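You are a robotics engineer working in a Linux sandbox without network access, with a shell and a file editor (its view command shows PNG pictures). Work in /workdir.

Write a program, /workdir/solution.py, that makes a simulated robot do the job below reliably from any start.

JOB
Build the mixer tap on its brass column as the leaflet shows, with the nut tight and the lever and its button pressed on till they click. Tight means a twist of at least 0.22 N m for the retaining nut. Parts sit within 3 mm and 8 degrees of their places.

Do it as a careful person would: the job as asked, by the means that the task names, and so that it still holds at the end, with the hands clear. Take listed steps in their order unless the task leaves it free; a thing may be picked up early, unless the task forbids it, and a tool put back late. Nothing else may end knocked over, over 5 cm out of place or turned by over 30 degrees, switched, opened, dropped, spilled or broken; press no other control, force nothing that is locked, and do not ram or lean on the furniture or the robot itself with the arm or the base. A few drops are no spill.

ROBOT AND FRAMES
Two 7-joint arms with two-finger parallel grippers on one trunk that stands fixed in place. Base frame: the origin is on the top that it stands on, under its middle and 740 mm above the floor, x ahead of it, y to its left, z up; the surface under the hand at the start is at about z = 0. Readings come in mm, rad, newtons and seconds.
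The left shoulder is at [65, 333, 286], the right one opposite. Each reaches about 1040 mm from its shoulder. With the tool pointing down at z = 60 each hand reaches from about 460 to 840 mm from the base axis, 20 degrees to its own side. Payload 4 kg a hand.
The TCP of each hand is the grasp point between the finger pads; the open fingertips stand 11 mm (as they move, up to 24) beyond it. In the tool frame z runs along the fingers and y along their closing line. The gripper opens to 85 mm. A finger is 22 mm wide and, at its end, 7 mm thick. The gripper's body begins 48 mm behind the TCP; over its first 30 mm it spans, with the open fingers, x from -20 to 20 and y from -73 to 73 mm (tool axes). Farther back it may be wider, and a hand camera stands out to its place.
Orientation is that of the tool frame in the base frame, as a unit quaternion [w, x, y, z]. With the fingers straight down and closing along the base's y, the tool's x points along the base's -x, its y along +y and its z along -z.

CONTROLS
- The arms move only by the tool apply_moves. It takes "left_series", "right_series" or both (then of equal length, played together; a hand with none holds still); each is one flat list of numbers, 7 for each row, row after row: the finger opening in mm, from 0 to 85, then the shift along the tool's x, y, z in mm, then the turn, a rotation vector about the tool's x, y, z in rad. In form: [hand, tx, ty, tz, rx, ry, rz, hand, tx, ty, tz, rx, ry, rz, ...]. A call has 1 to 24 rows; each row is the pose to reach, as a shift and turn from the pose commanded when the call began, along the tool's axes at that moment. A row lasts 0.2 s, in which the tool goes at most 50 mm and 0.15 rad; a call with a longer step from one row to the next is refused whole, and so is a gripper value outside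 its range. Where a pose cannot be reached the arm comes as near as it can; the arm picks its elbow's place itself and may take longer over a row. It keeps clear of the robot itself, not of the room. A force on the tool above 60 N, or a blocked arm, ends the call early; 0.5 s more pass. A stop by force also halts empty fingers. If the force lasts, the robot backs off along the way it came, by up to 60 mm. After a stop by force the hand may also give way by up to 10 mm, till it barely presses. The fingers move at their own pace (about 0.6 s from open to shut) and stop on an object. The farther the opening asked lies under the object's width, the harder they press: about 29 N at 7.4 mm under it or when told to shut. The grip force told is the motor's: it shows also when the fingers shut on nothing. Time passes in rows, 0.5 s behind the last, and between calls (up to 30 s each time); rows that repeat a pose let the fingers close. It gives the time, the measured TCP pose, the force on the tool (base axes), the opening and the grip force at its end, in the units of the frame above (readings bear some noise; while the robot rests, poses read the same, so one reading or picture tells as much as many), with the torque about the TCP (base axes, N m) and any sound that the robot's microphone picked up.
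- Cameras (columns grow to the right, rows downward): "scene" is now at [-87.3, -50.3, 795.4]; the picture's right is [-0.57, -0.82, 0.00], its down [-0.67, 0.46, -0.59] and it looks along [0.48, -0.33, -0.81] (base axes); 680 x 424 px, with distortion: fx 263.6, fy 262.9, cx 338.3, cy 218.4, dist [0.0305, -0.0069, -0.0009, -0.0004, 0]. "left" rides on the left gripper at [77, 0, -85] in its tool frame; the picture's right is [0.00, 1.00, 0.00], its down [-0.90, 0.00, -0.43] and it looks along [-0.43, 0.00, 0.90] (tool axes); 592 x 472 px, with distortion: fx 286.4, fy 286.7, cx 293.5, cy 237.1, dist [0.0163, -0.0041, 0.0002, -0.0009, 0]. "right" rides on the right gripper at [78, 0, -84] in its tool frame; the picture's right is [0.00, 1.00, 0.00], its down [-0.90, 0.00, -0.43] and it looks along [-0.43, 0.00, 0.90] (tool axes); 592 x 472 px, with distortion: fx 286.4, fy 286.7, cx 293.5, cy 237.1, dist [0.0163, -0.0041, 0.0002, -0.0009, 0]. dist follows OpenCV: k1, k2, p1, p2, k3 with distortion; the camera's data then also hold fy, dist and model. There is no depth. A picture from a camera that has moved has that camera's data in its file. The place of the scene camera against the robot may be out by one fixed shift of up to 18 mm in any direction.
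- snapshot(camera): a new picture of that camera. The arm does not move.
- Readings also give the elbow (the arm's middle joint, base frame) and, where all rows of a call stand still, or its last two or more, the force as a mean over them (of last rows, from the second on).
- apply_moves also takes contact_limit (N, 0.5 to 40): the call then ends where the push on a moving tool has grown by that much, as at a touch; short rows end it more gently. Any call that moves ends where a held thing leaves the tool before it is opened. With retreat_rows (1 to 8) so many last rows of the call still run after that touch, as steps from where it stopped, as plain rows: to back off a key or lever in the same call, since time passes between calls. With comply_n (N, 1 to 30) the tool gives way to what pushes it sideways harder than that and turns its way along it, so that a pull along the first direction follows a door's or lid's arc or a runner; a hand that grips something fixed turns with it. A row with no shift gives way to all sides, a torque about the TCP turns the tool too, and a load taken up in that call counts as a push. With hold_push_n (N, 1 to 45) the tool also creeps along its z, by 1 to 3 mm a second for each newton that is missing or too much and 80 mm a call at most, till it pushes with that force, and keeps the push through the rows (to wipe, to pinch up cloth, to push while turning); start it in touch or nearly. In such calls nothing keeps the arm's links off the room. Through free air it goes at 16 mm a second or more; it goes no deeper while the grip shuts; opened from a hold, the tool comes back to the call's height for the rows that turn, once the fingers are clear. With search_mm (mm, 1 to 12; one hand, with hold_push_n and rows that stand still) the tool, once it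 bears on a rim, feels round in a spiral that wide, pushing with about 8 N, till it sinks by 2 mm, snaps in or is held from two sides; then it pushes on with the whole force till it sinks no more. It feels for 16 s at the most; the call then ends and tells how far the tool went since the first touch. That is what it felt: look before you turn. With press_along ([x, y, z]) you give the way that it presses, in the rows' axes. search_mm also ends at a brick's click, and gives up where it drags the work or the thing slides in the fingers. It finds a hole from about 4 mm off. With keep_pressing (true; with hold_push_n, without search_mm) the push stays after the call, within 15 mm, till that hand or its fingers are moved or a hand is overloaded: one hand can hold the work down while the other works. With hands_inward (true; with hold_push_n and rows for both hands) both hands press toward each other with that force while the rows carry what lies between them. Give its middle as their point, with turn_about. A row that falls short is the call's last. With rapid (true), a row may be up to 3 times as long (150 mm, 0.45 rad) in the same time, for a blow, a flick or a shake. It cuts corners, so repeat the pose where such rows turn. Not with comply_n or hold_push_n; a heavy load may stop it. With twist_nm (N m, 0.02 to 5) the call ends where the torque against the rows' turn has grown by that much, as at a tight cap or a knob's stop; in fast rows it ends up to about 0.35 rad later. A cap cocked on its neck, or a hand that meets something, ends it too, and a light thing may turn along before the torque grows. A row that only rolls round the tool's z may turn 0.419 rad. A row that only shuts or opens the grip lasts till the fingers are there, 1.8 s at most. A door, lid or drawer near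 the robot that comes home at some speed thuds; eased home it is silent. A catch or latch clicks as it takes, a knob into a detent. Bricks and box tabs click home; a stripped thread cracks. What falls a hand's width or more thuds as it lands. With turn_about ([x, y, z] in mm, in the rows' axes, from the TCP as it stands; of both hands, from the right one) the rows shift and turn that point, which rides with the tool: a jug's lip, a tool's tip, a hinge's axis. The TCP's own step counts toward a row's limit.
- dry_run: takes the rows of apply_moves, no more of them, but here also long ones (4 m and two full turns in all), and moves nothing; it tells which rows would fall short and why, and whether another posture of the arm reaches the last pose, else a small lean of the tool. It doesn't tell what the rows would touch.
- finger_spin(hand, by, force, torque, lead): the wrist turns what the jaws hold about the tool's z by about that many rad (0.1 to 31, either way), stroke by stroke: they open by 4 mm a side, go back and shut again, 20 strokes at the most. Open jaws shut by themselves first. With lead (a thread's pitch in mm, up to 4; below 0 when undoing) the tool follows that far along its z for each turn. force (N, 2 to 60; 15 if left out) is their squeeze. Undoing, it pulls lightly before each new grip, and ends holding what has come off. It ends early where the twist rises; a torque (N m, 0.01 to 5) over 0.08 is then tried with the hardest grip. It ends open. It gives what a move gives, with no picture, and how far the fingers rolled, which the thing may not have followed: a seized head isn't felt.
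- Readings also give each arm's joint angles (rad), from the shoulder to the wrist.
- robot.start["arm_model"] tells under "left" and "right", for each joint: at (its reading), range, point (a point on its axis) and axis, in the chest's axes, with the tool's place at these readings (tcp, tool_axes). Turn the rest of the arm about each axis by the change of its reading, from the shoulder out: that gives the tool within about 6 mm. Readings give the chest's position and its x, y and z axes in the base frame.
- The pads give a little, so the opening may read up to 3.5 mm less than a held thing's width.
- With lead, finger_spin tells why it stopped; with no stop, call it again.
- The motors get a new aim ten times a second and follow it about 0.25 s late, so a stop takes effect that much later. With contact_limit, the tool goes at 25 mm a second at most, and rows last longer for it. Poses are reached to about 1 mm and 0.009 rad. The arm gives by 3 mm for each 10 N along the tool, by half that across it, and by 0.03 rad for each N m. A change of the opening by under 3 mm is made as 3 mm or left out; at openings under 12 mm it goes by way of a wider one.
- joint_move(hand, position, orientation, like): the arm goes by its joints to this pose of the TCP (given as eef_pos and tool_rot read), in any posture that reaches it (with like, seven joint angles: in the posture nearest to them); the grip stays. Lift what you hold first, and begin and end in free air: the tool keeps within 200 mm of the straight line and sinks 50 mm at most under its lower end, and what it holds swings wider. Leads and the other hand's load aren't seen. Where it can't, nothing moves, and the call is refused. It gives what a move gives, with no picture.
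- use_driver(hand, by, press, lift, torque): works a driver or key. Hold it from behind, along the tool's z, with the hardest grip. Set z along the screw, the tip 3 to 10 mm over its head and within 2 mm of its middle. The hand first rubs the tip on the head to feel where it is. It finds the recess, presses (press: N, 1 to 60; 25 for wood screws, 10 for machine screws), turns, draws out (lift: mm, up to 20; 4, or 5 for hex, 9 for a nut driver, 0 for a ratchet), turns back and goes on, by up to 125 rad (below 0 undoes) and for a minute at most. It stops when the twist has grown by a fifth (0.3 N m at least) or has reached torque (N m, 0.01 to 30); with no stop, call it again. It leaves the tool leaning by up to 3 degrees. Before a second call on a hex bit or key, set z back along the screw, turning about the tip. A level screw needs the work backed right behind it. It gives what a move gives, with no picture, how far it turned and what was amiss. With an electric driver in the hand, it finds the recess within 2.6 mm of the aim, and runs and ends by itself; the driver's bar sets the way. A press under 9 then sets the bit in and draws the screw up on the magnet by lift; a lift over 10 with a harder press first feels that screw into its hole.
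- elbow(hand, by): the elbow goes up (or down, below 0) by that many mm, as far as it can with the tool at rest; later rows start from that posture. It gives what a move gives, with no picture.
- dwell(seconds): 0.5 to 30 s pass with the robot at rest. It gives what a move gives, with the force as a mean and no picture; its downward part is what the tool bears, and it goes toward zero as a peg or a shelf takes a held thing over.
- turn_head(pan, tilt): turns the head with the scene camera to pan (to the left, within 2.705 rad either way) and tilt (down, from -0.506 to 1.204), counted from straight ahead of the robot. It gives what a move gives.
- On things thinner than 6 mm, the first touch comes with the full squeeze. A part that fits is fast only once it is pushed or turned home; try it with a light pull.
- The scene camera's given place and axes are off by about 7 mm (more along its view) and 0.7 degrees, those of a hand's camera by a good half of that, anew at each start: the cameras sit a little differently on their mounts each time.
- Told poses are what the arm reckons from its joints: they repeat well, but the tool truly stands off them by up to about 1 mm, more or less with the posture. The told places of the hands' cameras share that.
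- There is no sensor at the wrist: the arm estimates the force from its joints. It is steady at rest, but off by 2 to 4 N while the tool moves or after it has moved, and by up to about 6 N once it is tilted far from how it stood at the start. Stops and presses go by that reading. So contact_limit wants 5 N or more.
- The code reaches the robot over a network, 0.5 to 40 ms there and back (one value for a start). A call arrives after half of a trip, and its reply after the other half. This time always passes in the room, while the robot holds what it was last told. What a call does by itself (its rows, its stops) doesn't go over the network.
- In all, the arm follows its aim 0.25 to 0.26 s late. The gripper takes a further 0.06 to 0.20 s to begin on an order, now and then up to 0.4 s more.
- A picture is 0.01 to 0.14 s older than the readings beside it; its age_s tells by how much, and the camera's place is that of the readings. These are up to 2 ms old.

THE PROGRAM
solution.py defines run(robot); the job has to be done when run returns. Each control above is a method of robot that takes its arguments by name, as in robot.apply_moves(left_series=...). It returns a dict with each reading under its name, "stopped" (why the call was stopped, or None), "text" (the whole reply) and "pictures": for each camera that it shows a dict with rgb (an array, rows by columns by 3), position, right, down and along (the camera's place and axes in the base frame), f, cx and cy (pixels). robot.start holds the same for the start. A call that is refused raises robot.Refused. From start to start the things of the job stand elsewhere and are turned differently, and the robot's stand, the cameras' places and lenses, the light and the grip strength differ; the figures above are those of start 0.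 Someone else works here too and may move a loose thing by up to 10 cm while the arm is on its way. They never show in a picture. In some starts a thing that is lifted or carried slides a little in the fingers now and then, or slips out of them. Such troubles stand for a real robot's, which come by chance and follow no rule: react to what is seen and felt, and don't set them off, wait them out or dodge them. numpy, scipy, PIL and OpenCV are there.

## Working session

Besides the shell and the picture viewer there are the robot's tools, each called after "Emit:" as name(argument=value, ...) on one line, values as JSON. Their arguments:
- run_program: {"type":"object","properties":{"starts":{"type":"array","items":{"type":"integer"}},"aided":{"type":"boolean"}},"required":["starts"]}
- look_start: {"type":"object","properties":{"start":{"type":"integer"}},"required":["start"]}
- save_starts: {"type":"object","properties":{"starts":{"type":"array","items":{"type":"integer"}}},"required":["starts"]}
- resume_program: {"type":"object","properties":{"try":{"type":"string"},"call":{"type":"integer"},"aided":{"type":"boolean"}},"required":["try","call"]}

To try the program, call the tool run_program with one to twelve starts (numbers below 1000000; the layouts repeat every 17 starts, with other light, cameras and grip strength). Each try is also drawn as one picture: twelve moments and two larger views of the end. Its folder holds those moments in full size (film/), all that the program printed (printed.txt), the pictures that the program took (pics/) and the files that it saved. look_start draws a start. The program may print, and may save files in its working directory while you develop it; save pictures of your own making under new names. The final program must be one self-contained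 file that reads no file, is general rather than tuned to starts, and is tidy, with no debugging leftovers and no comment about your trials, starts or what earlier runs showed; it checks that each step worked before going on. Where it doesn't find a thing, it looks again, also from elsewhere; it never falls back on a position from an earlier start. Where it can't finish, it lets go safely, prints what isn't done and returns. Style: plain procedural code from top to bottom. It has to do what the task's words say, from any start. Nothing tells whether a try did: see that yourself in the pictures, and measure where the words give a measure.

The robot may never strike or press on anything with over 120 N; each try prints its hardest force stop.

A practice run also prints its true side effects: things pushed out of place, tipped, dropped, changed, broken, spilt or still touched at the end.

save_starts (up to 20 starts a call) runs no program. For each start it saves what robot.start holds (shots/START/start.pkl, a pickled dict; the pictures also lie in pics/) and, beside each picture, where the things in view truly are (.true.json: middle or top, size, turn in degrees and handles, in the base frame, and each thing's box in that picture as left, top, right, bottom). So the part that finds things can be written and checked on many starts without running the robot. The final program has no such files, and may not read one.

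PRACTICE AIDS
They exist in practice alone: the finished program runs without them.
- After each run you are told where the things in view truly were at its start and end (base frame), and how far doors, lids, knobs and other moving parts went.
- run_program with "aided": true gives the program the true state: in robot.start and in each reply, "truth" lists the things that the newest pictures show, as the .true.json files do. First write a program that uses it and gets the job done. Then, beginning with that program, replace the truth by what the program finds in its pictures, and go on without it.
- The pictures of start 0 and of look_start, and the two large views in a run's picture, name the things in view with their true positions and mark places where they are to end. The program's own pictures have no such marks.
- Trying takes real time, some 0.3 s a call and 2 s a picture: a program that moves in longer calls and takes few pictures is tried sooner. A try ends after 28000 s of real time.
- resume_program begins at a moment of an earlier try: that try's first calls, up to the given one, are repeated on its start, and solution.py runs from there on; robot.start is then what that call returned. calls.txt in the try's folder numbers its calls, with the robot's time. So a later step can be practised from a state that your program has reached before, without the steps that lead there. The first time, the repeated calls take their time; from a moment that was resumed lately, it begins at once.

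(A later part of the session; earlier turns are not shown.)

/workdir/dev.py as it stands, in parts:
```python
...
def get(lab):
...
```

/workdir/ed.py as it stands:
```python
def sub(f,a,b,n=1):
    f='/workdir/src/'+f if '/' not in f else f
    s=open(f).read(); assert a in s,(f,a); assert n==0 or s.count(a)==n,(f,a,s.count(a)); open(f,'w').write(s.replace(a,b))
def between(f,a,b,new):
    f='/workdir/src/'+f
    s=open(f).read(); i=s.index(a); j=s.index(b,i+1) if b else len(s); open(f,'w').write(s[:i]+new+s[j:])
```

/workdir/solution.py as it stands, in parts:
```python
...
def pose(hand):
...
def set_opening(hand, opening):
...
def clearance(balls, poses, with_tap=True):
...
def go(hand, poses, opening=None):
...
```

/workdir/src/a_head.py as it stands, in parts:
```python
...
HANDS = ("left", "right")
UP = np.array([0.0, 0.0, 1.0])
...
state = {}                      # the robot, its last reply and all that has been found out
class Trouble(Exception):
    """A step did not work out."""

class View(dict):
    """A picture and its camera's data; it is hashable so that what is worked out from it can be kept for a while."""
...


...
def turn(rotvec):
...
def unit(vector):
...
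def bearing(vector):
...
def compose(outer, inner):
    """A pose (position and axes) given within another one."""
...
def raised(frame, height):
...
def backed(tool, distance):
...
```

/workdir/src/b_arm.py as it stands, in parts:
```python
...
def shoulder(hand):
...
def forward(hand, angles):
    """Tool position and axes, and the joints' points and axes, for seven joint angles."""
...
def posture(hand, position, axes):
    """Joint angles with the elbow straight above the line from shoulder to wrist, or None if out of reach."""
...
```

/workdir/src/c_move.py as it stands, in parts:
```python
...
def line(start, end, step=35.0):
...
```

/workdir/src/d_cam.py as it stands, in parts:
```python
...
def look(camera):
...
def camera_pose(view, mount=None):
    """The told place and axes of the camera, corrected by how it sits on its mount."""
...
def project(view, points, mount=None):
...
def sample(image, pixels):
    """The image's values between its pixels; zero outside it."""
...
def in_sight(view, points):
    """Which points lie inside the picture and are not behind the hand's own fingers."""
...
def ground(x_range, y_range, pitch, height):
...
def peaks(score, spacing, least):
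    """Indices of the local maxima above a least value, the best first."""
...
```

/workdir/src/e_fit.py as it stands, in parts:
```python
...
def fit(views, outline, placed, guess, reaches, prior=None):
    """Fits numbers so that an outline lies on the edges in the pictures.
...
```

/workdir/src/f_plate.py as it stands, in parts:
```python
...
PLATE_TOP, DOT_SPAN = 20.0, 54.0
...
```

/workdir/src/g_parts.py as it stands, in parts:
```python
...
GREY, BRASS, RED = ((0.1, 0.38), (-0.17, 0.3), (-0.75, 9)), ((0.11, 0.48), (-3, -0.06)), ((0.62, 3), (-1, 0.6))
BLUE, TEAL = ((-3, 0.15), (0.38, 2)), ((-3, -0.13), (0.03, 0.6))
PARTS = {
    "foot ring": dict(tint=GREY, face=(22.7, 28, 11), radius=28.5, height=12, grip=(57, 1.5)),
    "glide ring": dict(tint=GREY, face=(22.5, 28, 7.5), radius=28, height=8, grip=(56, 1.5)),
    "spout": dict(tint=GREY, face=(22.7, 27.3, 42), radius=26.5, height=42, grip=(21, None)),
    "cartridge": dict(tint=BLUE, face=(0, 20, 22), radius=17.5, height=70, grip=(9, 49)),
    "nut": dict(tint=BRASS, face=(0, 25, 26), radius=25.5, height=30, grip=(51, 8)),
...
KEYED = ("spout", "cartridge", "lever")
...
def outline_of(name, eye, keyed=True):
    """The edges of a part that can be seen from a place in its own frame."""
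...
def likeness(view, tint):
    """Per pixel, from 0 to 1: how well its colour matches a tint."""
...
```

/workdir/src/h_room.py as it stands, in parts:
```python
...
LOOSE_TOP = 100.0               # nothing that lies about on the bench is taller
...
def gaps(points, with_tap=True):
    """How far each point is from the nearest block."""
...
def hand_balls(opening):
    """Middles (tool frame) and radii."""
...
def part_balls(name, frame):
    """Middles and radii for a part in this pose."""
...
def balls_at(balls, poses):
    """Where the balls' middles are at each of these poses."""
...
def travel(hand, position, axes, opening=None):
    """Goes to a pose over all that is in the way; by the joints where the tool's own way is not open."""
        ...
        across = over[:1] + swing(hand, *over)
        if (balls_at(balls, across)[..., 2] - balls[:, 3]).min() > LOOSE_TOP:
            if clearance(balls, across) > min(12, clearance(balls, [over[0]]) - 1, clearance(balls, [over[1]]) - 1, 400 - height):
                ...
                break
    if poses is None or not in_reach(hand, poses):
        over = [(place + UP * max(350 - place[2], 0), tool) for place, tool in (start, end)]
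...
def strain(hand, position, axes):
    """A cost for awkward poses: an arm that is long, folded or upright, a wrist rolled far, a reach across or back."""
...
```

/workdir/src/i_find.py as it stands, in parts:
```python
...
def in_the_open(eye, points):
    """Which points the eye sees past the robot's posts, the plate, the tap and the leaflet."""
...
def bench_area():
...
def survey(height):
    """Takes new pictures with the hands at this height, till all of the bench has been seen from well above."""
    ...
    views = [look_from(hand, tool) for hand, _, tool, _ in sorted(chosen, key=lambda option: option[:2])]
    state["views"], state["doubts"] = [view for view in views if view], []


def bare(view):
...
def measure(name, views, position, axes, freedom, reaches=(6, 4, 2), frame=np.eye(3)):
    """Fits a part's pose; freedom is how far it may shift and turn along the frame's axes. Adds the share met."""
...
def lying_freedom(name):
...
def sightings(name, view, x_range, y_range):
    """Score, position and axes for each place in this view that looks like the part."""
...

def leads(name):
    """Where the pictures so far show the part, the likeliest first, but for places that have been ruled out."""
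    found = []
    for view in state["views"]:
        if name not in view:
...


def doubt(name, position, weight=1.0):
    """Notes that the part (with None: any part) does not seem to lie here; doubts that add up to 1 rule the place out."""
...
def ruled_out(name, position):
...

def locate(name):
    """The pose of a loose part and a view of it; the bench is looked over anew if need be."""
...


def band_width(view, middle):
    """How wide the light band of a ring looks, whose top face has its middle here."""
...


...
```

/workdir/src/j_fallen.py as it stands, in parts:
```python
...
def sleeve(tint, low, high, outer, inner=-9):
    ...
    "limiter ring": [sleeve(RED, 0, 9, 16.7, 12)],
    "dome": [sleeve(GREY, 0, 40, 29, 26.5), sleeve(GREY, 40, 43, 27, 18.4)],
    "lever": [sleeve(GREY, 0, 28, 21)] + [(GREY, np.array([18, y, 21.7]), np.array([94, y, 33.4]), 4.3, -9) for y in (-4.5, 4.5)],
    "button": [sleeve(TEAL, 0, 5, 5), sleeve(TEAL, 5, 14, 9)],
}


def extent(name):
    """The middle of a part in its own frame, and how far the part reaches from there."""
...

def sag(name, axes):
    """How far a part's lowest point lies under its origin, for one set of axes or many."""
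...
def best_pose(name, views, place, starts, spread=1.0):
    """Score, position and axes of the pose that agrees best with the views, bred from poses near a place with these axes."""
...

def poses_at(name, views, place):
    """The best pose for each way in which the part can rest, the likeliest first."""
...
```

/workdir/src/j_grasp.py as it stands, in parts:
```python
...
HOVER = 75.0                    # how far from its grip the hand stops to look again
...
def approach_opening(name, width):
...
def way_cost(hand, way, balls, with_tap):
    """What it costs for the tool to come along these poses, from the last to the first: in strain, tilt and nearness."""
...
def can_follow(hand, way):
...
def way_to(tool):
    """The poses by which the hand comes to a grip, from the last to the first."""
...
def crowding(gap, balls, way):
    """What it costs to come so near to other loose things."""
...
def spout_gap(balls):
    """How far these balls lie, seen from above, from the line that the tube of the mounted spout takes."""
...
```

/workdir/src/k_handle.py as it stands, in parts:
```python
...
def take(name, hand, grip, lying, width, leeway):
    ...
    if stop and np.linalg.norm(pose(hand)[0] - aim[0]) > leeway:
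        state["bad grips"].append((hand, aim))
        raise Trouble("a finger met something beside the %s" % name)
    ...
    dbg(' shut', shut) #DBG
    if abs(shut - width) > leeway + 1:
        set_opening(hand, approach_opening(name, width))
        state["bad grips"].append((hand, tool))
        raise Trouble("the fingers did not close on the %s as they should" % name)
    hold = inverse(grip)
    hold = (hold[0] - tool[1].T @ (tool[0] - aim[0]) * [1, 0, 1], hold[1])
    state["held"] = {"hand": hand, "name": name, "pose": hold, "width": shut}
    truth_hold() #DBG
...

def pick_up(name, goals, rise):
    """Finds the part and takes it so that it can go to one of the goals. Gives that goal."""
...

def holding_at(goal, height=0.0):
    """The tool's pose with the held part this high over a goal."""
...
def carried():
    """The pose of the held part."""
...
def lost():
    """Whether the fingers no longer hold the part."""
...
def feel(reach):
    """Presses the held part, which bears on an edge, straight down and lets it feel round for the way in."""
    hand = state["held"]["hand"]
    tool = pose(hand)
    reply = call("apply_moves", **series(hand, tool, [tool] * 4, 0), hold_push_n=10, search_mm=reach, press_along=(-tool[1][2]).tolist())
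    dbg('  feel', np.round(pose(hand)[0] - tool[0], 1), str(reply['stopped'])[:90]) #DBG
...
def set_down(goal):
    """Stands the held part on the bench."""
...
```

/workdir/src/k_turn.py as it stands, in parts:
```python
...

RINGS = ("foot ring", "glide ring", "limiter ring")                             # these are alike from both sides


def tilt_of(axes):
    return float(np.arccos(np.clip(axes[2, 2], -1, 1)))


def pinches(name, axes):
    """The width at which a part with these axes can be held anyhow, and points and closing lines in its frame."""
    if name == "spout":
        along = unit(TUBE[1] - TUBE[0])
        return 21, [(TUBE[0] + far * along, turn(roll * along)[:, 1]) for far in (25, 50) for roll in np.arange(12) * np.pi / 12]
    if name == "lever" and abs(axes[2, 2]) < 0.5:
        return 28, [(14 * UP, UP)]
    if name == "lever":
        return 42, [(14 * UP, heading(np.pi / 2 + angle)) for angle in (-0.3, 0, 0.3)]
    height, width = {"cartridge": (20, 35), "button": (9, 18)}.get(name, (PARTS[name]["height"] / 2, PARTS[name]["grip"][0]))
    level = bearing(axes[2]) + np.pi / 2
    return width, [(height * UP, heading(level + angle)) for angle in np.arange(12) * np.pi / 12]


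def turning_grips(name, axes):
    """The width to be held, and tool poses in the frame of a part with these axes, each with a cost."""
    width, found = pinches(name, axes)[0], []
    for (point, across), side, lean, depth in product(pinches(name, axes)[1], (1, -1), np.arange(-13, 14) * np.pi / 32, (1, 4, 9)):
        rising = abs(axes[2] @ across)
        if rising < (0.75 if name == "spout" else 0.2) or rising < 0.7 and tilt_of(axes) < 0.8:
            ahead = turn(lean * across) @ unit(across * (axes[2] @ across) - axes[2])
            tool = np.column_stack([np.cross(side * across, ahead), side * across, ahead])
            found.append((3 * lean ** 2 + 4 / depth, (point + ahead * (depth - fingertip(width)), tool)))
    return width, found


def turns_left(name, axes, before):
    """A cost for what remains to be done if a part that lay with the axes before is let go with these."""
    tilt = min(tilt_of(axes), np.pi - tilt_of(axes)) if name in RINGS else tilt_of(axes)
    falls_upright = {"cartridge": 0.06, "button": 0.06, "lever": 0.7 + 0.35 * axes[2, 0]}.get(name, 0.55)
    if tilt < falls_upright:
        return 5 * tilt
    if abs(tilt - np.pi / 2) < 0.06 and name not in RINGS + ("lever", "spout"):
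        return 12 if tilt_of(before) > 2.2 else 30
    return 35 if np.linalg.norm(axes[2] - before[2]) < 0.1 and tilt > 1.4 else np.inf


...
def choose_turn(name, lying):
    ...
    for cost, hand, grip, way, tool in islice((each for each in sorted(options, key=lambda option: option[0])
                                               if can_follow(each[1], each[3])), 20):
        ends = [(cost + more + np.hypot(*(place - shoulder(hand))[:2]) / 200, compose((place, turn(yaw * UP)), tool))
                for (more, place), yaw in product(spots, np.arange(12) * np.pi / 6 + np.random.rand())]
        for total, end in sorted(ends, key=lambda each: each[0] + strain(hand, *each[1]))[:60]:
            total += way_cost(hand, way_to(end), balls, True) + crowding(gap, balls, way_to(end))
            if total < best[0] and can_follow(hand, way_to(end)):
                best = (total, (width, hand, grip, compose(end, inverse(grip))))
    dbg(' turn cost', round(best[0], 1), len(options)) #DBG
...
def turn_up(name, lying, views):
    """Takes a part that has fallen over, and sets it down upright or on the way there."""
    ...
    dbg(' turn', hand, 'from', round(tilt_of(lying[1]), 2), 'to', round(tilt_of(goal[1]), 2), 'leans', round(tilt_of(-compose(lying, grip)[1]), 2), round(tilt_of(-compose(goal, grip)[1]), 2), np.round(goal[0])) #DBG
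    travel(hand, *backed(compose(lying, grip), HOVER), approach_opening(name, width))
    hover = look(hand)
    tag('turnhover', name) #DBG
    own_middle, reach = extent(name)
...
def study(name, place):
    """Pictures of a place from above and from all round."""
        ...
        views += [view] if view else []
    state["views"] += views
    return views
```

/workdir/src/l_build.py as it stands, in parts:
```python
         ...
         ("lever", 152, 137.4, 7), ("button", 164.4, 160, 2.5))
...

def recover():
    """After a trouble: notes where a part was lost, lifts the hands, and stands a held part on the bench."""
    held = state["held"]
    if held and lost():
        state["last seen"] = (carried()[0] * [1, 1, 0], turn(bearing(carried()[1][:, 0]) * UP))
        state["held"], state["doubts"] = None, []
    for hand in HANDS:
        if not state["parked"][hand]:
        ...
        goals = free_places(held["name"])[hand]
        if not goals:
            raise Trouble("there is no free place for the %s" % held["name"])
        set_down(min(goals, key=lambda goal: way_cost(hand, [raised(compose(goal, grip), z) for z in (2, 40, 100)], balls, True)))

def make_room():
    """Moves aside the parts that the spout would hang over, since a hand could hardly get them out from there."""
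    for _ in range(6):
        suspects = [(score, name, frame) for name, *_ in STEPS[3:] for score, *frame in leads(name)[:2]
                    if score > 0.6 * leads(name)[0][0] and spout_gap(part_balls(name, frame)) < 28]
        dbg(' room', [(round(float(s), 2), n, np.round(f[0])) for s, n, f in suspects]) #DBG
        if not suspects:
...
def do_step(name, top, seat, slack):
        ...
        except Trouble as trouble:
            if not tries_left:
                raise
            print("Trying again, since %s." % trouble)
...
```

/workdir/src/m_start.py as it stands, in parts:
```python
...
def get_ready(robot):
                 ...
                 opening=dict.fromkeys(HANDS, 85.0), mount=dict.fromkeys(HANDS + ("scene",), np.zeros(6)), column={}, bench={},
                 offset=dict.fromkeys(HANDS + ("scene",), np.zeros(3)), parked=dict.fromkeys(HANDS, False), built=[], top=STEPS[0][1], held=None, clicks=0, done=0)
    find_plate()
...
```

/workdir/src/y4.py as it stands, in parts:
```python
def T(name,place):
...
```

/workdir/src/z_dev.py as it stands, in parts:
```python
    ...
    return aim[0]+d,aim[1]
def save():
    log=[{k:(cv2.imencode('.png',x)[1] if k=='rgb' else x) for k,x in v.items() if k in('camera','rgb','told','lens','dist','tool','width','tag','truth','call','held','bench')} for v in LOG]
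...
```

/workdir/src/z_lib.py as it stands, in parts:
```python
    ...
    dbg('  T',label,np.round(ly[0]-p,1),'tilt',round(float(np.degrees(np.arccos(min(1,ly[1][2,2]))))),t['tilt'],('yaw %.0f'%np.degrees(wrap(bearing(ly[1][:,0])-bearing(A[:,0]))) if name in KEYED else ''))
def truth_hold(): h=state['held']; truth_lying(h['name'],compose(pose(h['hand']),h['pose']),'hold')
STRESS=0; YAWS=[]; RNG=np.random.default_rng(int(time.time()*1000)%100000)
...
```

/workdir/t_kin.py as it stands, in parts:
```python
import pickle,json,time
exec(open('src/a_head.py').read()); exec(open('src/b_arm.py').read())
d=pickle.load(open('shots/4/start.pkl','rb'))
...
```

View /workdir/v/a.png

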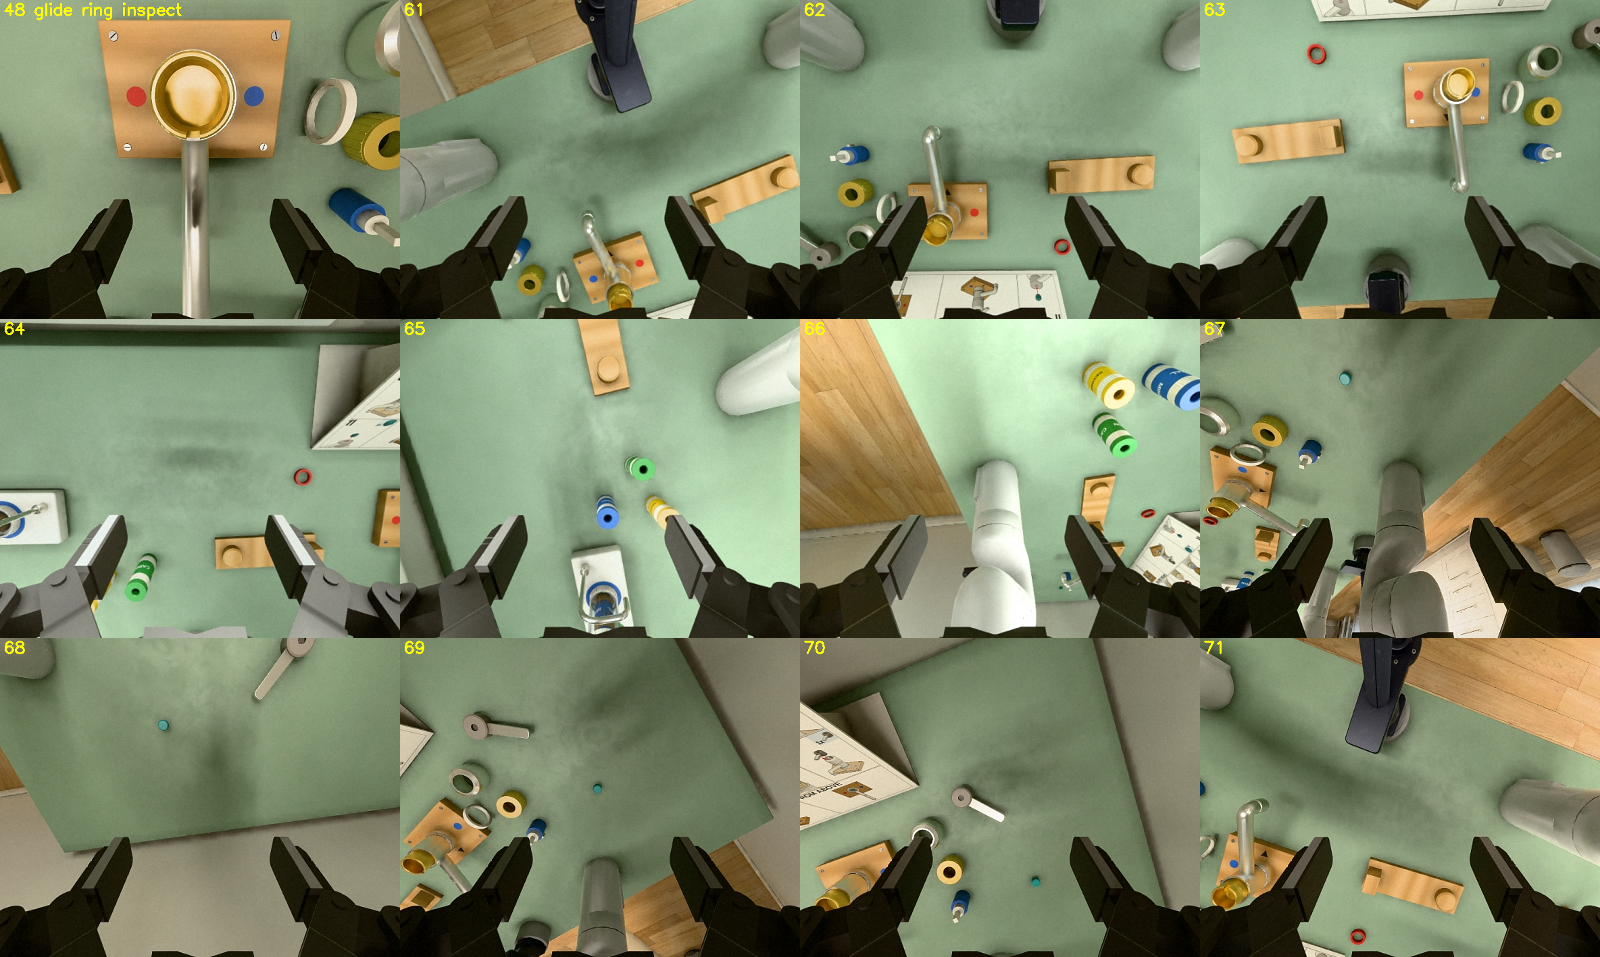

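```bash
cd /workdir && cat t_slips.py; python3 t_slips.py 2>&1 | cut -c1-220 | tail -40
```

```text
import pickle,glob,numpy as np
np.set_printoptions(precision=0,suppress=True,linewidth=200)
RENAME={'spout':'swivel spout','cartridge':'mixer cartridge','nut':'retaining nut','dome':'cover dome','lever':'tap lever','button':'cover button'}
exec(open('dev.py').read().split('def fresh')[0])
np.set_printoptions(precision=0,suppress=True,linewidth=200)
for f in sorted(glob.glob('runs/0*/data.pkl')):
    if int(f[5:8])<25 or f[5:8]=='036': continue
    d=pickle.load(open(f,'rb')); T=d.get('trace') or []
    lifts=0; prev=None; out=[]
    for i,t in enumerate(T):
        if t['held'] and not prev: lifts+=1; i0=i
        prev=t['held']
        if t['stopped'] and 'left the tool' in t['stopped'] and t['held']:
            h,n=t['held']; p=t[h][0][0]; p0=T[i0-1][h][0][0]
            land=None
            for v in d['log']:
                if v['call']>=t['call'] and v.get('truth'):
                    c=[x for x in v['truth'] if x['name']==RENAME.get(n,n) and x['foot_top_z'][0]<19]
                    if c: land=min(c,key=lambda x:np.linalg.norm(x['centre']-p)); break
            out.append(f"  lift {lifts} {n} {t['stopped'][11:17]} dt {t['t']-T[i0-1]['t']:.1f} moved {p-p0} w {t[h][1]} land {land and (np.array(land['centre'])-p*[1,1,0], land['tilt'])}")
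    if out: print(f[5:-9],'lifts',lifts); print('\n'.join(out))
025_start111 lifts 6
  lift 5 cartridge row 6  dt 3.6 moved [ 87.  86. 112.] w 0.0 land (array([-36., -56.,  35.]), 0)
029_start115 lifts 11
  lift 5 cartridge row 1  dt 2.9 moved [ 5. -5. 75.] w 0.0 land (array([-3., -1., 35.]), 0)
030_start139 lifts 13
  lift 1 foot ring row 5  dt 3.2 moved [ 39. -71. 105.] w 3.5 land (array([-25.,  34.,   6.]), 0)
  lift 10 lever row 6  dt 1.7 moved [ 0.  1. 75.] w 31.3 land (array([-19., -39.,  17.]), 0)
030_start142 lifts 12
  lift 6 nut row 5  dt 1.4 moved [ 0.  0. 52.] w 0.0 land (array([ 0., -0., 15.]), 0)
  lift 8 limiter ring row 6  dt 1.6 moved [23. 22. 58.] w 0.0 land (array([-10., -22.,   5.]), 0)
034_start213 lifts 13
  lift 6 cartridge row 5  dt 3.0 moved [ 48.  43. 112.] w 0.0 land (array([-61., -47.,  35.]), 0)
  lift 7 cartridge row 6  dt 3.3 moved [ 71.  66. 113.] w 0.0 land (array([-26., -46.,  35.]), 0)
034_start215 lifts 12
  lift 8 dome row 6  dt 3.4 moved [ 33.  83. 136.] w 0.0 land (array([ 18., -67.,  22.]), 0)
  lift 9 dome row 1  dt 2.4 moved [-0.  1. 84.] w 0.0 land (array([ 2., 37., 22.]), 0)
034_start219 lifts 14
  lift 4 lever row 6  dt 1.5 moved [12. -2. 60.] w 0.0 land (array([24., 14., 17.]), 0)
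  lift 9 nut row 6  dt 2.1 moved [-0.  0. 75.] w 0.0 land (array([-14.,   9.,  15.]), 0)
035_start255 lifts 15
  lift 5 spout row 4  dt 3.1 moved [ 51. -60. 110.] w 0.0 land (array([-39.,  38.,  28.]), 13)
037_start1005 lifts 5
  lift 4 glide ring row 16 dt 5.5 moved [240. 295. 115.] w 0.0 land None
037_start1013 lifts 15
  lift 9 lever row 4  dt 3.2 moved [ 52.  22. 148.] w 0.0 land None
  lift 13 lever row 6  dt 1.8 moved [ 0. -0. 75.] w 0.0 land None
038_start217 lifts 16
  lift 1 nut row 6  dt 1.6 moved [47.  7. 59.] w 39.3 land (array([-38.,  -6.,  15.]), 0)
  lift 5 dome row 6  dt 8.8 moved [58. 59. 26.] w 17.9 land (array([16., 42., 22.]), 0)
```

```bash
cd /workdir && grep -n "blocked" runs/038_start209/log.txt | cut -c1-250; cat > t_x.py <<'E'
exec(open('dev.py').read())
d=get('38_209'); T=d['trace']
for i,t in enumerate(T):
    if t['stopped'] and 'blocked' in t['stopped']:
        for u in T[i-4:i+2]:
            p,A=u['right'][0]; print(u['call'],u['name'],p,'z',A[:,2],'x',A[:,0],u['right'][1],u['right'][2],u['held'])
        p,A=t['right'][0]; b=hand_balls(47); c=balls_at(b,[(p,A)])[0]; g=gaps(c)-b[:,3]; print(np.column_stack([c,g])[np.argsort(g)[:4]]); print(t['stopped'])
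        print(posture('right',p,A), forward('right',posture('right',p,A))[2])
print(state['leaflet'],state['plate'])
for v in d['log'][107:112]:
    print(v['tag'],[(t['name'],t['centre']) for t in v['truth'] if t['name'] in('leaflet','spout rest','swivel spout','mixer cartridge')])
E
python3 t_x.py; sed -n 455,470p runs/038_start209/calls.txt | cut -c1-200
```

```text
56:  STOP 451 apply_moves stopped in row 20 (right hand): the arm was blocked (hand on something outside); the commanded pose is now the measured 
57:TROUBLE cartridge the right arm was stopped on its way: stopped in row 20 (right hand): the arm was blocked (hand on something outside); the commanded pose is now the measured one
443 apply_moves [ 346.1 -601.3  143.6] z [ 0.13  0.42 -0.9 ] x [-0.27 -0.86 -0.44] 85.2 [-2.0, -1.2, -0.6] None
444 apply_moves [ 359.2 -662.1  143.7] z [ 0.31  0.31 -0.9 ] x [-0.63 -0.64 -0.44] 85.2 [-0.4, -0.7, -0.4] None
447 apply_moves [ 166.1 -544.4  152.5] z [-0.43  0.07 -0.9 ] x [ 0.89 -0.14 -0.44] 85.2 [0.1, -0.5, 0.4] None
448 apply_moves [ 332.6 -560.   159.6] z [ 0.16 -0.4  -0.9 ] x [-0.34  0.83 -0.43] 85.2 [-0.2, 0.3, -1.5] None
451 apply_moves [ 360.3 -418.   123.4] z [ 0.03  0.01 -1.  ] x [ 0.98 -0.21  0.02] 48.8 [-4.0, -3.3, 3.0] None
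452 apply_moves [ 360.4 -416.7  139.7] z [ 0.03  0.01 -1.  ] x [ 0.98 -0.2   0.02] 47.6 [1.4, -0.2, -1.4] None
[[ 362.   -445.7   105.89    1.42]
 [ 348.31 -442.8   105.57   10.95]
 [ 361.6  -446.3   117.87   11.26]
 [ 373.16 -392.87  106.66   15.63]]
stopped in row 20 (right hand): the arm was blocked (hand on something outside); the commanded pose is now the measured one
[-0.31  0.3   0.    2.22 -0.03  0.6   0.12] [[  60.1  -330.1   157.4 ]
 [  58.48 -335.24  285.7 ]
 [ 115.14 -359.76  486.99]
 [ 175.61 -372.21  688.17]
 [ 293.48 -402.71  518.87]
 [ 352.5  -421.16  432.9 ]
 [ 356.74 -419.48  265.46]]
(array([ 616.28, -391.06,  113.52]), array([[ 0.88,  0.05,  0.47],
       [-0.05,  1.  , -0.02],
       [-0.47,  0.  ,  0.88]]), array([ 40, 215, 150]), 0.0) [ 385.8  -435.23    0.  ]
cartridge study [('swivel spout', [410.0, 0.0, 28.0]), ('mixer cartridge', [371.0, -653.0, 35.0])]
cartridge study [('swivel spout', [410.0, 0.0, 28.0]), ('mixer cartridge', [371.0, -653.0, 35.0])]
cartridge study [('swivel spout', [410.0, 0.0, 28.0]), ('mixer cartridge', [371.0, -653.0, 35.0]), ('leaflet', [604.0, -389.0, 133.0])]
cartridge study [('swivel spout', [410.0, 0.0, 28.0]), ('mixer cartridge', [371.0, -653.0, 35.0]), ('leaflet', [604.0, -389.0, 133.0])]
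 [('swivel spout', [410.0, 0.0, 28.0]), ('mixer cartridge', [371.0, -653.0, 35.0])]
455 762.8 s snapshot
456 762.8 s dry_run
457 765.0 s apply_moves
458 765.0 s snapshot
459 765.0 s dry_run
460 767.1 s apply_moves
461 767.1 s snapshot
462 767.1 s dry_run
463 771.6 s apply_moves
464 771.6 s snapshot
465 771.7 s dry_run
466 775.6 s apply_moves
467 775.6 s snapshot
468 775.6 s dry_run
469 780.1 s apply_moves
470 780.8 s apply_moves
```

```bash
cd /workdir && cp -r src src_bak_1230 && python3 - <<'E'
from ed import *
sub('a_head.py','''class View(dict):''','''class Missing(Trouble):
    """A part is nowhere to be seen."""


class View(dict):''')
between('h_room.py','''        if (balls_at(balls, across)[..., 2] - balls[:, 3]).min() > LOOSE_TOP:''','''    if poses is None or not in_reach''','''        middles, steps = balls_at(balls, across), np.arange(len(across))
        room = (gaps(middles) - balls[:, 3]).min(axis=1)
        wanted = np.minimum(np.minimum(room[0] + 3 * steps, room[-1] + 3 * steps[::-1]) - 1, min(12, 400 - height))
        if (middles[..., 2] - balls[:, 3]).min() > LOOSE_TOP and (room > wanted).all():
            poses = line(start, over[0]) + across[1:] + line(over[1], end)
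            break
''')
sub('i_find.py','''    state["views"], state["doubts"] = [view for view in views if view], []
''','''    state["views"], state["doubts"] = [view for view in views if view], []
    state.setdefault("first views", state["views"][:])
''')
sub('i_find.py','''def leads(name):
    """Where the pictures so far show the part, the likeliest first, but for places that have been ruled out."""
    found = []
    for view in state["views"]:''','''def leads(name, views):
    """Where these views show the part, the likeliest first, but for places that have been ruled out."""
    found = []
    for view in views:''')
between('i_find.py','def locate(name):','def band_width','')
sub('l_build.py','''        suspects = [(score, name, frame) for name, *_ in STEPS[3:] for score, *frame in leads(name)[:2]
                    if score > 0.6 * leads(name)[0][0] and spout_gap(part_balls(name, frame)) < 28]
''','''        known = {name: leads(name, state["views"])[:2] for name, *_ in STEPS[3:]}
        suspects = [(score, name, frame) for name in known for score, *frame in known[name]
                    if score > 0.6 * known[name][0][0] and spout_gap(part_balls(name, frame)) < 28]
''')
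sub('j_fallen.py','sleeve(GREY, 0, 40, 29, 26.5), sleeve(GREY, 40, 43, 27, 18.4)','sleeve(GREY, 0, 37, 29, 26.5), sleeve(GREY, 37, 43, 24.5, 18.4)')
between('j_fallen.py','def poses_at(',None,'''def tilt_of(axes):
    return float(np.arccos(np.clip(axes[2, 2], -1, 1)))


def resting(name, middle, yaw, tilt):
    """The pose of a part that lies on the bench with its middle over this place, tipped toward yaw."""
    axes = turn(yaw * UP) @ turn([0, tilt, 0])
    return (middle - axes @ extent(name)[0]) * [1, 1, 0] + sag(name, axes) * UP, axes


def button_pose(views, place):
    """Score and pose of the button. It is too small for its silhouette to tell, so edges are fitted to each way it can rest."""
    fits = []
    for tilt, count in ((0, 1), (0.93, 12), (np.pi / 2, 12), (np.pi, 1)):
        for yaw in np.arange(count) * np.pi / 6:
            def placed(numbers, _):
                return (*resting("button", place + numbers * [1, 1, 0], yaw + numbers[2], tilt), None)

            numbers, met = fit(views, lambda eye: outline_of("button", eye), placed, np.zeros(3), (4, 2), [30, 30, 0.3])
            fits.append((met + 0.05 * (tilt == 0), placed(numbers, None)[:2]))
    dbg(' button', [(round(s, 2), round(tilt_of(f[1]), 1)) for s, f in sorted(fits, key=lambda each: -each[0])[:14:2]]) #DBG
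    return max(fits, key=lambda each: each[0])


def top_shows(name, views, frame):
    """How well the views that face its top bear out this pose of a part; middling if none does."""
    facing = [view for view in views if unit(camera_pose(view)[0] - frame[0]) @ frame[1][:, 2] > 0.35]
    return measure(name, facing, *frame, [2, 2, 2, 0.01, 0.01, 0.1], (4, 2))[2] if facing else 0.3


def fallen_pose(name, views, place, expected):
    """Score and pose of a part that may lie anyhow near a place, perhaps with the expected axes."""
    tilts = [[(0, 0, 0)], [(np.pi / 2, 0, 0), (-np.pi / 2, 0, 0)], [(np.pi, 0, 0)]]
    found = [best_pose(name, views, place, [turn(yaw * UP) @ turn(tilt) for yaw in np.arange(36) * np.pi / 18 for tilt in group])
             for group in tilts]
    dbg(' poses', [(round(float(s), 2), round(tilt_of(a), 1)) for s, p, a in found]) #DBG
    score, position, axes = max(found, key=lambda each: each[0])
    middle, tilt = position + axes @ extent(name)[0], round(tilt_of(axes) / np.pi * 2) * np.pi / 2
    if name == "button" and score > 0.4:
        return button_pose(views, middle)
    on_bench = position[2] - sag(name, axes) < 8 and abs(tilt - tilt_of(axes)) < (0.2 if name in RINGS else 0.5)
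    lying = resting(name, middle, bearing(axes[:, 2]), tilt) if on_bench and name not in ("lever", "spout") else (position, axes)
    if name in ("nut", "dome"):
        ends = [lying, compose(lying, (PARTS[name]["height"] * UP, turn([0, np.pi, 0])))]
        lying = max(ends, key=lambda end: top_shows(name, views, end) + 0.2 * end[1][:2, 2] @ expected[:2, 2])
    return score, lying


def standing_pose(name, views, place):
    """The pose of the part if it stands near this place as it did at first, or None."""
    for _, position, axes in sightings(name, views[0], *[(middle - 170, middle + 170) for middle in place[:2]]):
        if np.hypot(*(position + axes @ extent(name)[0] - place)[:2]) < extent(name)[1] + 15:
            position, axes, met = measure(name, views, position, axes, lying_freedom(name))
            dbg(' standing', name, np.round(position), round(met, 2)) #DBG
            if met > {"spout": 0.3, "button": 0.72}.get(name, 0.54):
                return position, axes
    return None


def tint_map(views, tint, points):
    """How much of a tint the views show round each point of a map; views from straight above count most."""
    total, weights = np.zeros(points.shape[:2]), np.full(points.shape[:2], 0.01)
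    for view in views:
        eye, seen = camera_pose(view)[0], in_sight(view, points)
        weight = in_the_open(eye, points[seen]) * (eye[2] / np.linalg.norm(eye - points[seen], axis=1)) ** 8
        total[seen] += weight * sample(likeness(view, tint), project(view, points[seen]))
        weights[seen] += weight
    return cv2.GaussianBlur(total / weights, (0, 0), 2)


def blots(name):
    """Leads to a part that may have fallen: its colour where the first pictures showed none, or showed the part itself."""
    points = ground(*bench_area(), 4, 10)
    points[gaps(points) < 0] += PLATE_TOP * UP
    before, now = (tint_map(views, PARTS[name]["tint"], points) for views in (state["first views"], state["views"]))
    before = cv2.dilate(before, np.ones((5, 5), np.uint8))
    for score, home, _ in leads(name, state["first views"]):
        before[np.linalg.norm(points - home, axis=2) < 60 * (score > 0.4)] = 0
    fresh = cv2.GaussianBlur(np.maximum(now - before, 0).astype(np.float32), (0, 0), extent(name)[1] / 12)
    return [(0.25 + 0.2 * fresh[index], points[index] * [1, 1, 0] - extent(name)[0] * [1, 1, 0], np.eye(3))
            for index in peaks(fresh, 10, 0.06)]
''')
sub('j_fallen.py','''def extent(name):''','''RINGS = ("foot ring", "glide ring", "limiter ring")                             # these are alike from both sides


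def extent(name):''')
sub('j_fallen.py','''sleeve(TEAL, 5, 14, 9)],
}


RINGS''','''sleeve(TEAL, 5, 14, 9)],
}
RINGS''')
between('k_turn.py','RINGS = (','def pinches','\n')
sub('k_turn.py','''        ends = [(cost + more + np.hypot(*(place - shoulder(hand))[:2]) / 200, compose((place, turn(yaw * UP)), tool))
                for (more, place), yaw in product(spots, np.arange(12) * np.pi / 6 + np.random.rand())]
        for total, end in sorted(ends, key=lambda each: each[0] + strain(hand, *each[1]))[:60]:
            total += way_cost(hand, way_to(end), balls, True) + crowding(gap, balls, way_to(end))
            if total < best[0] and can_follow(hand, way_to(end)):
''','''        ends = [(cost + more + abs(np.hypot(*(place - shoulder(hand))[:2]) - 380) / 80, compose((place, turn(yaw * UP)), tool))
                for (more, place), yaw in product(spots, np.arange(12) * np.pi / 6)]
        for total, end in sorted(ends, key=lambda each: each[0] + strain(hand, *each[1]) + strain(hand, *raised(each[1], 200)))[:60]:
            total += way_cost(hand, way_to(end), balls, True) + crowding(gap, balls, way_to(end))
            if total < best[0] and can_follow(hand, [end, raised(end, 200)]):
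''')
sub('k_turn.py','''if can_follow(each[1], each[3])), 20):''','''if can_follow(each[1], [each[3][0], raised(each[3][3], 110)])), 20):''')
sub('k_turn.py','''    travel(hand, *backed(compose(lying, grip), HOVER), approach_opening(name, width))
    hover = look(hand)
    tag('turnhover\'''','''    state["bad grips"].append((hand, compose(lying, grip)))
    travel(hand, *backed(compose(lying, grip), HOVER), approach_opening(name, width))
    hover = look(hand)
    tag('turnhover\'''')
sub('k_turn.py','''    state["views"] += views
    return views
''','''    state["views"] += views
    return views


def stand_up(name, position, axes):
    """Like inspect, but looks from all round, and turns the part upright if it has fallen over."""
    for _ in range(5):
        place = position + axes @ extent(name)[0]
        views = study(name, place)
        if len(views) < 2:
            return None
        dbg(' study', name, np.round(place), len(LOG) - 4); truth_near(name, place) #DBG
        lying = standing_pose(name, views, place)
        if lying:
            return lying, views[0]
        if any(standing_pose(other, views, place) for other in PARTS if other != name and PARTS[other]["tint"] == PARTS[name]["tint"]):
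            return None
        score, lying = fallen_pose(name, views, place, axes)
        if score < 0.38:
            return None
        if tilt_of(lying[1]) < 0.01 and lying[0][2] < 1 and name not in KEYED:
            return lying, views[0]
        turn_up(name, lying, views)
        position, axes = state.pop("last seen")
    return None


# ---------------------------------------------------------------- fetching a part

def locate(name):
    """The pose of a loose part and a view of it; the bench is looked over anew if need be."""
    last = state.pop("last seen", None)
    found = last and (stand_up if state["upset"] else inspect)(name, *last)
    if found:
        return found
    for height in (320, 250, 285, None):
        more = blots(name) if state["upset"] and state["views"] else []
        dbg(' blots', [(round(float(s), 2), np.round(p[:2])) for s, p, _ in more[:6]]) if more else None #DBG
        for _ in range(5):
            known = leads(name, state["views"]) + [each for each in more if not ruled_out(name, each[1])]
            if not known:
                break
            _, position, axes = max(known, key=lambda each: each[0])
            found = (stand_up if state["upset"] else inspect)(name, position, axes)
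            if found:
                return found
            doubt(name, position)
        state["upset"] = True
        if height:
            survey(height)
    raise Missing("the %s was not found" % name)


@@PICK@@''')
s=open('src/k_handle.py').read(); i=s.index('def pick_up('); j=s.index('def holding_at')
open('src/k_handle.py','w').write(s[:i]+s[j:])
sub('k_turn.py','@@PICK@@',s[i:j].rstrip()+'\n')
sub('k_handle.py','''"pose": hold, "width": shut}''','''"pose": hold, "width": shut, "from": lying}''')
sub('k_handle.py','''        state["bad grips"].append((hand, tool))
''','''        state["bad grips"].append((hand, tool))
        state["upset"] |= shut > 3
''')
between('l_build.py','def recover():','    for hand in HANDS:','''def recover():
    """After a trouble: lifts the hands, and stands a held part on the bench. A part that was lost may have upset others."""
    held = state["held"]
    state["upset"] |= bool(held)
    if held and lost():
        state.update({"held": None, "views": [], "last seen": None})
''')
between('l_build.py','''        if not goals:
            raise Trouble("there is no free''','''def make_room''','''        costs = [way_cost(hand, [raised(compose(goal, grip), z) for z in (2, 40, 100)], balls, True) for goal in goals]
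        set_down(goals[np.argmin(costs)] if min(costs, default=np.inf) < np.inf else held["from"])


''')
sub('l_build.py','''            if not tries_left:
''','''            if not tries_left or isinstance(trouble, Missing):
''')
sub('m_start.py','held=None, clicks=0, done=0)','held=None, clicks=0, done=0, upset=False)')
for f in('z_dev.py','z_lib.py'):
    sub(f,'def truth_hold()','''def truth_near(name,place):
    ts=[t for v in LOG[-4:] for t in v['truth'] or [] if t['name']==RENAME.get(name,name)]
    if ts: t=min(ts,key=lambda t:np.linalg.norm((t['centre']-place)[:2])); dbg('  T near',t['centre'],t['tilt'],t['yaw'])
def truth_hold()''')
E
grep -n "leads(" src/[a-s]_*.py; grep -h " shut " runs/03[4-7]*/log.txt | awk '{print int($2+0.5)}' | sort -n | uniq -c | tr '\n' ';'
cat > t_x.py <<'E'
exec(open('dev.py').read())
for lab,names,built,top in(('37_1005',['glide ring','dome','nut','lever','button','cartridge','limiter ring'],['foot ring','glide ring','spout'],98),('37_1013',['lever','button'],['spout'],152)):
    d=get(lab); L=d['log']; S=[]
    for i,v in enumerate(L):
        if i>3 and v['tag']=='':
            if L[i-1]['tag']!='': S.append([])
            S[-1].append(v)
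    print(lab,[(len(s),s[0]['call']) for s in S])
    if len(S)<2: continue
    state.update(built=built,top=top); state['first views']=S[0]
    for s in S[1:3]:
      state['views']=s
      for n in names:
        t0=time.time(); B=blots(n); print(n,[(round(float(s),2),np.round(p[:2]+extent(n)[0][:2])) for s,p,_ in B[:7]],len(B),round(time.time()-t0,1))
E
export OMP_NUM_THREADS=1; python3 t_x.py
```

```text
src/i_find.py:209:def leads(name, views):
src/j_fallen.py:186:    for score, home, _ in leads(name, state["first views"]):
src/k_turn.py:151:            known = leads(name, state["views"]) + [each for each in more if not ruled_out(name, each[1])]
src/l_build.py:198:        known = {name: leads(name, state["views"])[:2] for name, *_ in STEPS[3:]}
      5 0;     31 9;      1 15;     22 18;      3 20;     24 21;     13 33;     10 34;     34 42;      3 50;     13 51;      9 52;     26 56;     23 57;     16 58;     19 59;      6 60;37_1005 [(11, 72), (11, 281), (13, 349), (11, 414), (13, 483), (11, 580), (13, 649), (11, 737), (13, 800), (11, 892)]
glide ring [(0.32, array([ 364., -259.])), (0.31, array([ 384., -155.])), (0.27, array([ -80., -559.])), (0.27, array([ -80., -623.])), (0.26, array([ -80., -447.]))] 5 13.1
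dome [(0.36, array([ 432., -303.])), (0.32, array([ 368., -259.])), (0.31, array([ 384., -155.])), (0.27, array([ -80., -559.])), (0.27, array([ -80., -623.])), (0.26, array([ -80., -447.]))] 6 14.3
nut [(0.42, array([ 344., -323.])), (0.3, array([288., 185.])), (0.27, array([ 552., -323.])), (0.26, array([ 380., -159.]))] 4 13.8
lever [(0.34, array([ 472., -403.])), (0.29, array([ 372., -259.])), (0.28, array([ 380., -151.]))] 3 16.0
button [(0.36, array([ 248., -479.]))] 1 11.8
cartridge [(0.37, array([ 264., -311.]))] 1 12.7
limiter ring [(0.32, array([472., 105.])), (0.27, array([ 332., -311.]))] 2 12.3
glide ring [(0.33, array([ 372., -251.])), (0.32, array([ -80., -631.])), (0.31, array([ 336., -307.])), (0.29, array([ 248., -311.])), (0.27, array([ -80., -287.])), (0.27, array([ 384., -111.])), (0.27, array([ 572., -715.]))] 9 10.5
dome [(0.33, array([ 372., -251.])), (0.32, array([ -80., -631.])), (0.31, array([ 336., -307.])), (0.29, array([ 248., -311.])), (0.27, array([ -80., -287.])), (0.27, array([ 384., -111.])), (0.27, array([ 572., -715.]))] 7 9.7
nut [(0.38, array([ 348., -315.])), (0.32, array([-80.,  17.])), (0.31, array([284., 185.])), (0.28, array([ -80., -375.])), (0.26, array([ -80., -587.]))] 5 9.9
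lever [(0.34, array([ 476., -407.])), (0.29, array([ 368., -251.])), (0.28, array([ 336., -311.])), (0.28, array([ -80., -631.])), (0.26, array([ 248., -311.]))] 5 10.9
button [(0.33, array([ 248., -479.])), (0.28, array([ 276., -319.])), (0.27, array([ 48., -11.]))] 3 10.4
cartridge [(0.32, array([ 268., -315.])), (0.27, array([ 44., -51.]))] 2 11.2
limiter ring [(0.31, array([464., 105.]))] 1 10.3
37_1013 [(9, 36), (9, 317)]
lever [(0.34, array([ 368., -549.])), (0.27, array([ 380., -369.]))] 2 11.9
button [(0.37, array([ 524., -469.])), (0.27, array([ 352., -849.])), (0.27, array([336., 211.])), (0.26, array([ 392., -553.])), (0.26, array([ 600., -585.]))] 5 9.6
```

```bash
cd /workdir && python3 - <<'E'
from ed import *
sub('j_fallen.py','''    fresh = cv2.GaussianBlur(np.maximum(now - before, 0).astype(np.float32), (0, 0), extent(name)[1] / 12)
''','''    fresh = np.maximum(now - before, 0) * (gaps(points * [1, 1, 0] + 75 * UP) > 15) * (points[..., 0] > -40)
    fresh = cv2.GaussianBlur(fresh.astype(np.float32), (0, 0), extent(name)[1] / 12)
''')
between('k_turn.py','''        more = blots(name) if''','''            if not known:''','''        more = None
        for _ in range(5):
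            known = leads(name, state["views"])
            if state["upset"] and state["views"] and not any(score > 0.45 for score, *_ in known):
                more = blots(name) if more is None else more
                known += [each for each in more if not ruled_out(name, each[1])]
                dbg(' known', [(round(float(s), 2), np.round(p[:2])) for s, p, _ in sorted(known, key=lambda e: -e[0])[:6]]) #DBG
''')
sub('k_handle.py','if abs(shut - width) > leeway + 1:','if abs(shut - width) > leeway + width / 40:')
sub('l_build.py','''    hand = state["held"]["hand"]
    travel(hand, *holding_at(goal, entry + (26''','''    hand = state["held"]["hand"]
    maybe_drop(name) #DBG
    travel(hand, *holding_at(goal, entry + (26''')
sub('z_dev.py','def save():','''DROP=0.0; DROPPED=set()
def maybe_drop(name):
    key=(name,state['done'])
    if key in DROPPED or RNG.random()>=DROP: DROPPED.add(key); return
    DROPPED.add(key); h=state['held']['hand']; p,A=pose(h)
    for _ in range(30):
        to=(p+[RNG.uniform(-25,25),RNG.uniform(-25,25),RNG.uniform(10,40)],A@turn([RNG.uniform(-0.6,0.6),RNG.uniform(-1,1),0]))
        b=np.vstack([hand_balls(85),part_balls(name,state['held']['pose'])])
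        if tilt_of(-to[1])<1 and can_follow(h,[to]) and clearance(b,line((p,A),to))>15 and (balls_at(b,[to])[0,:,2]-b[:,3]).min()>60: break
    else: return
    go(h,line((p,A),raised((p,A),20))+line(raised((p,A),20),to)); dbg('DROP',name,'tilt',round(tilt_of(carried()[1]),2),np.round(carried()[0]),'call',CALLS[0])
    set_opening(h,85); state['held']['width']=-50
    raise Trouble('it was dropped on purpose')
def save():''')
E
sed -i 's/^DROP=0.0/DROP=0.45/' src/z_dev.py; ./mk.sh z_dev; python3 -m pyflakes solution.py 2>/dev/null | head
```

```text
(no output)
```

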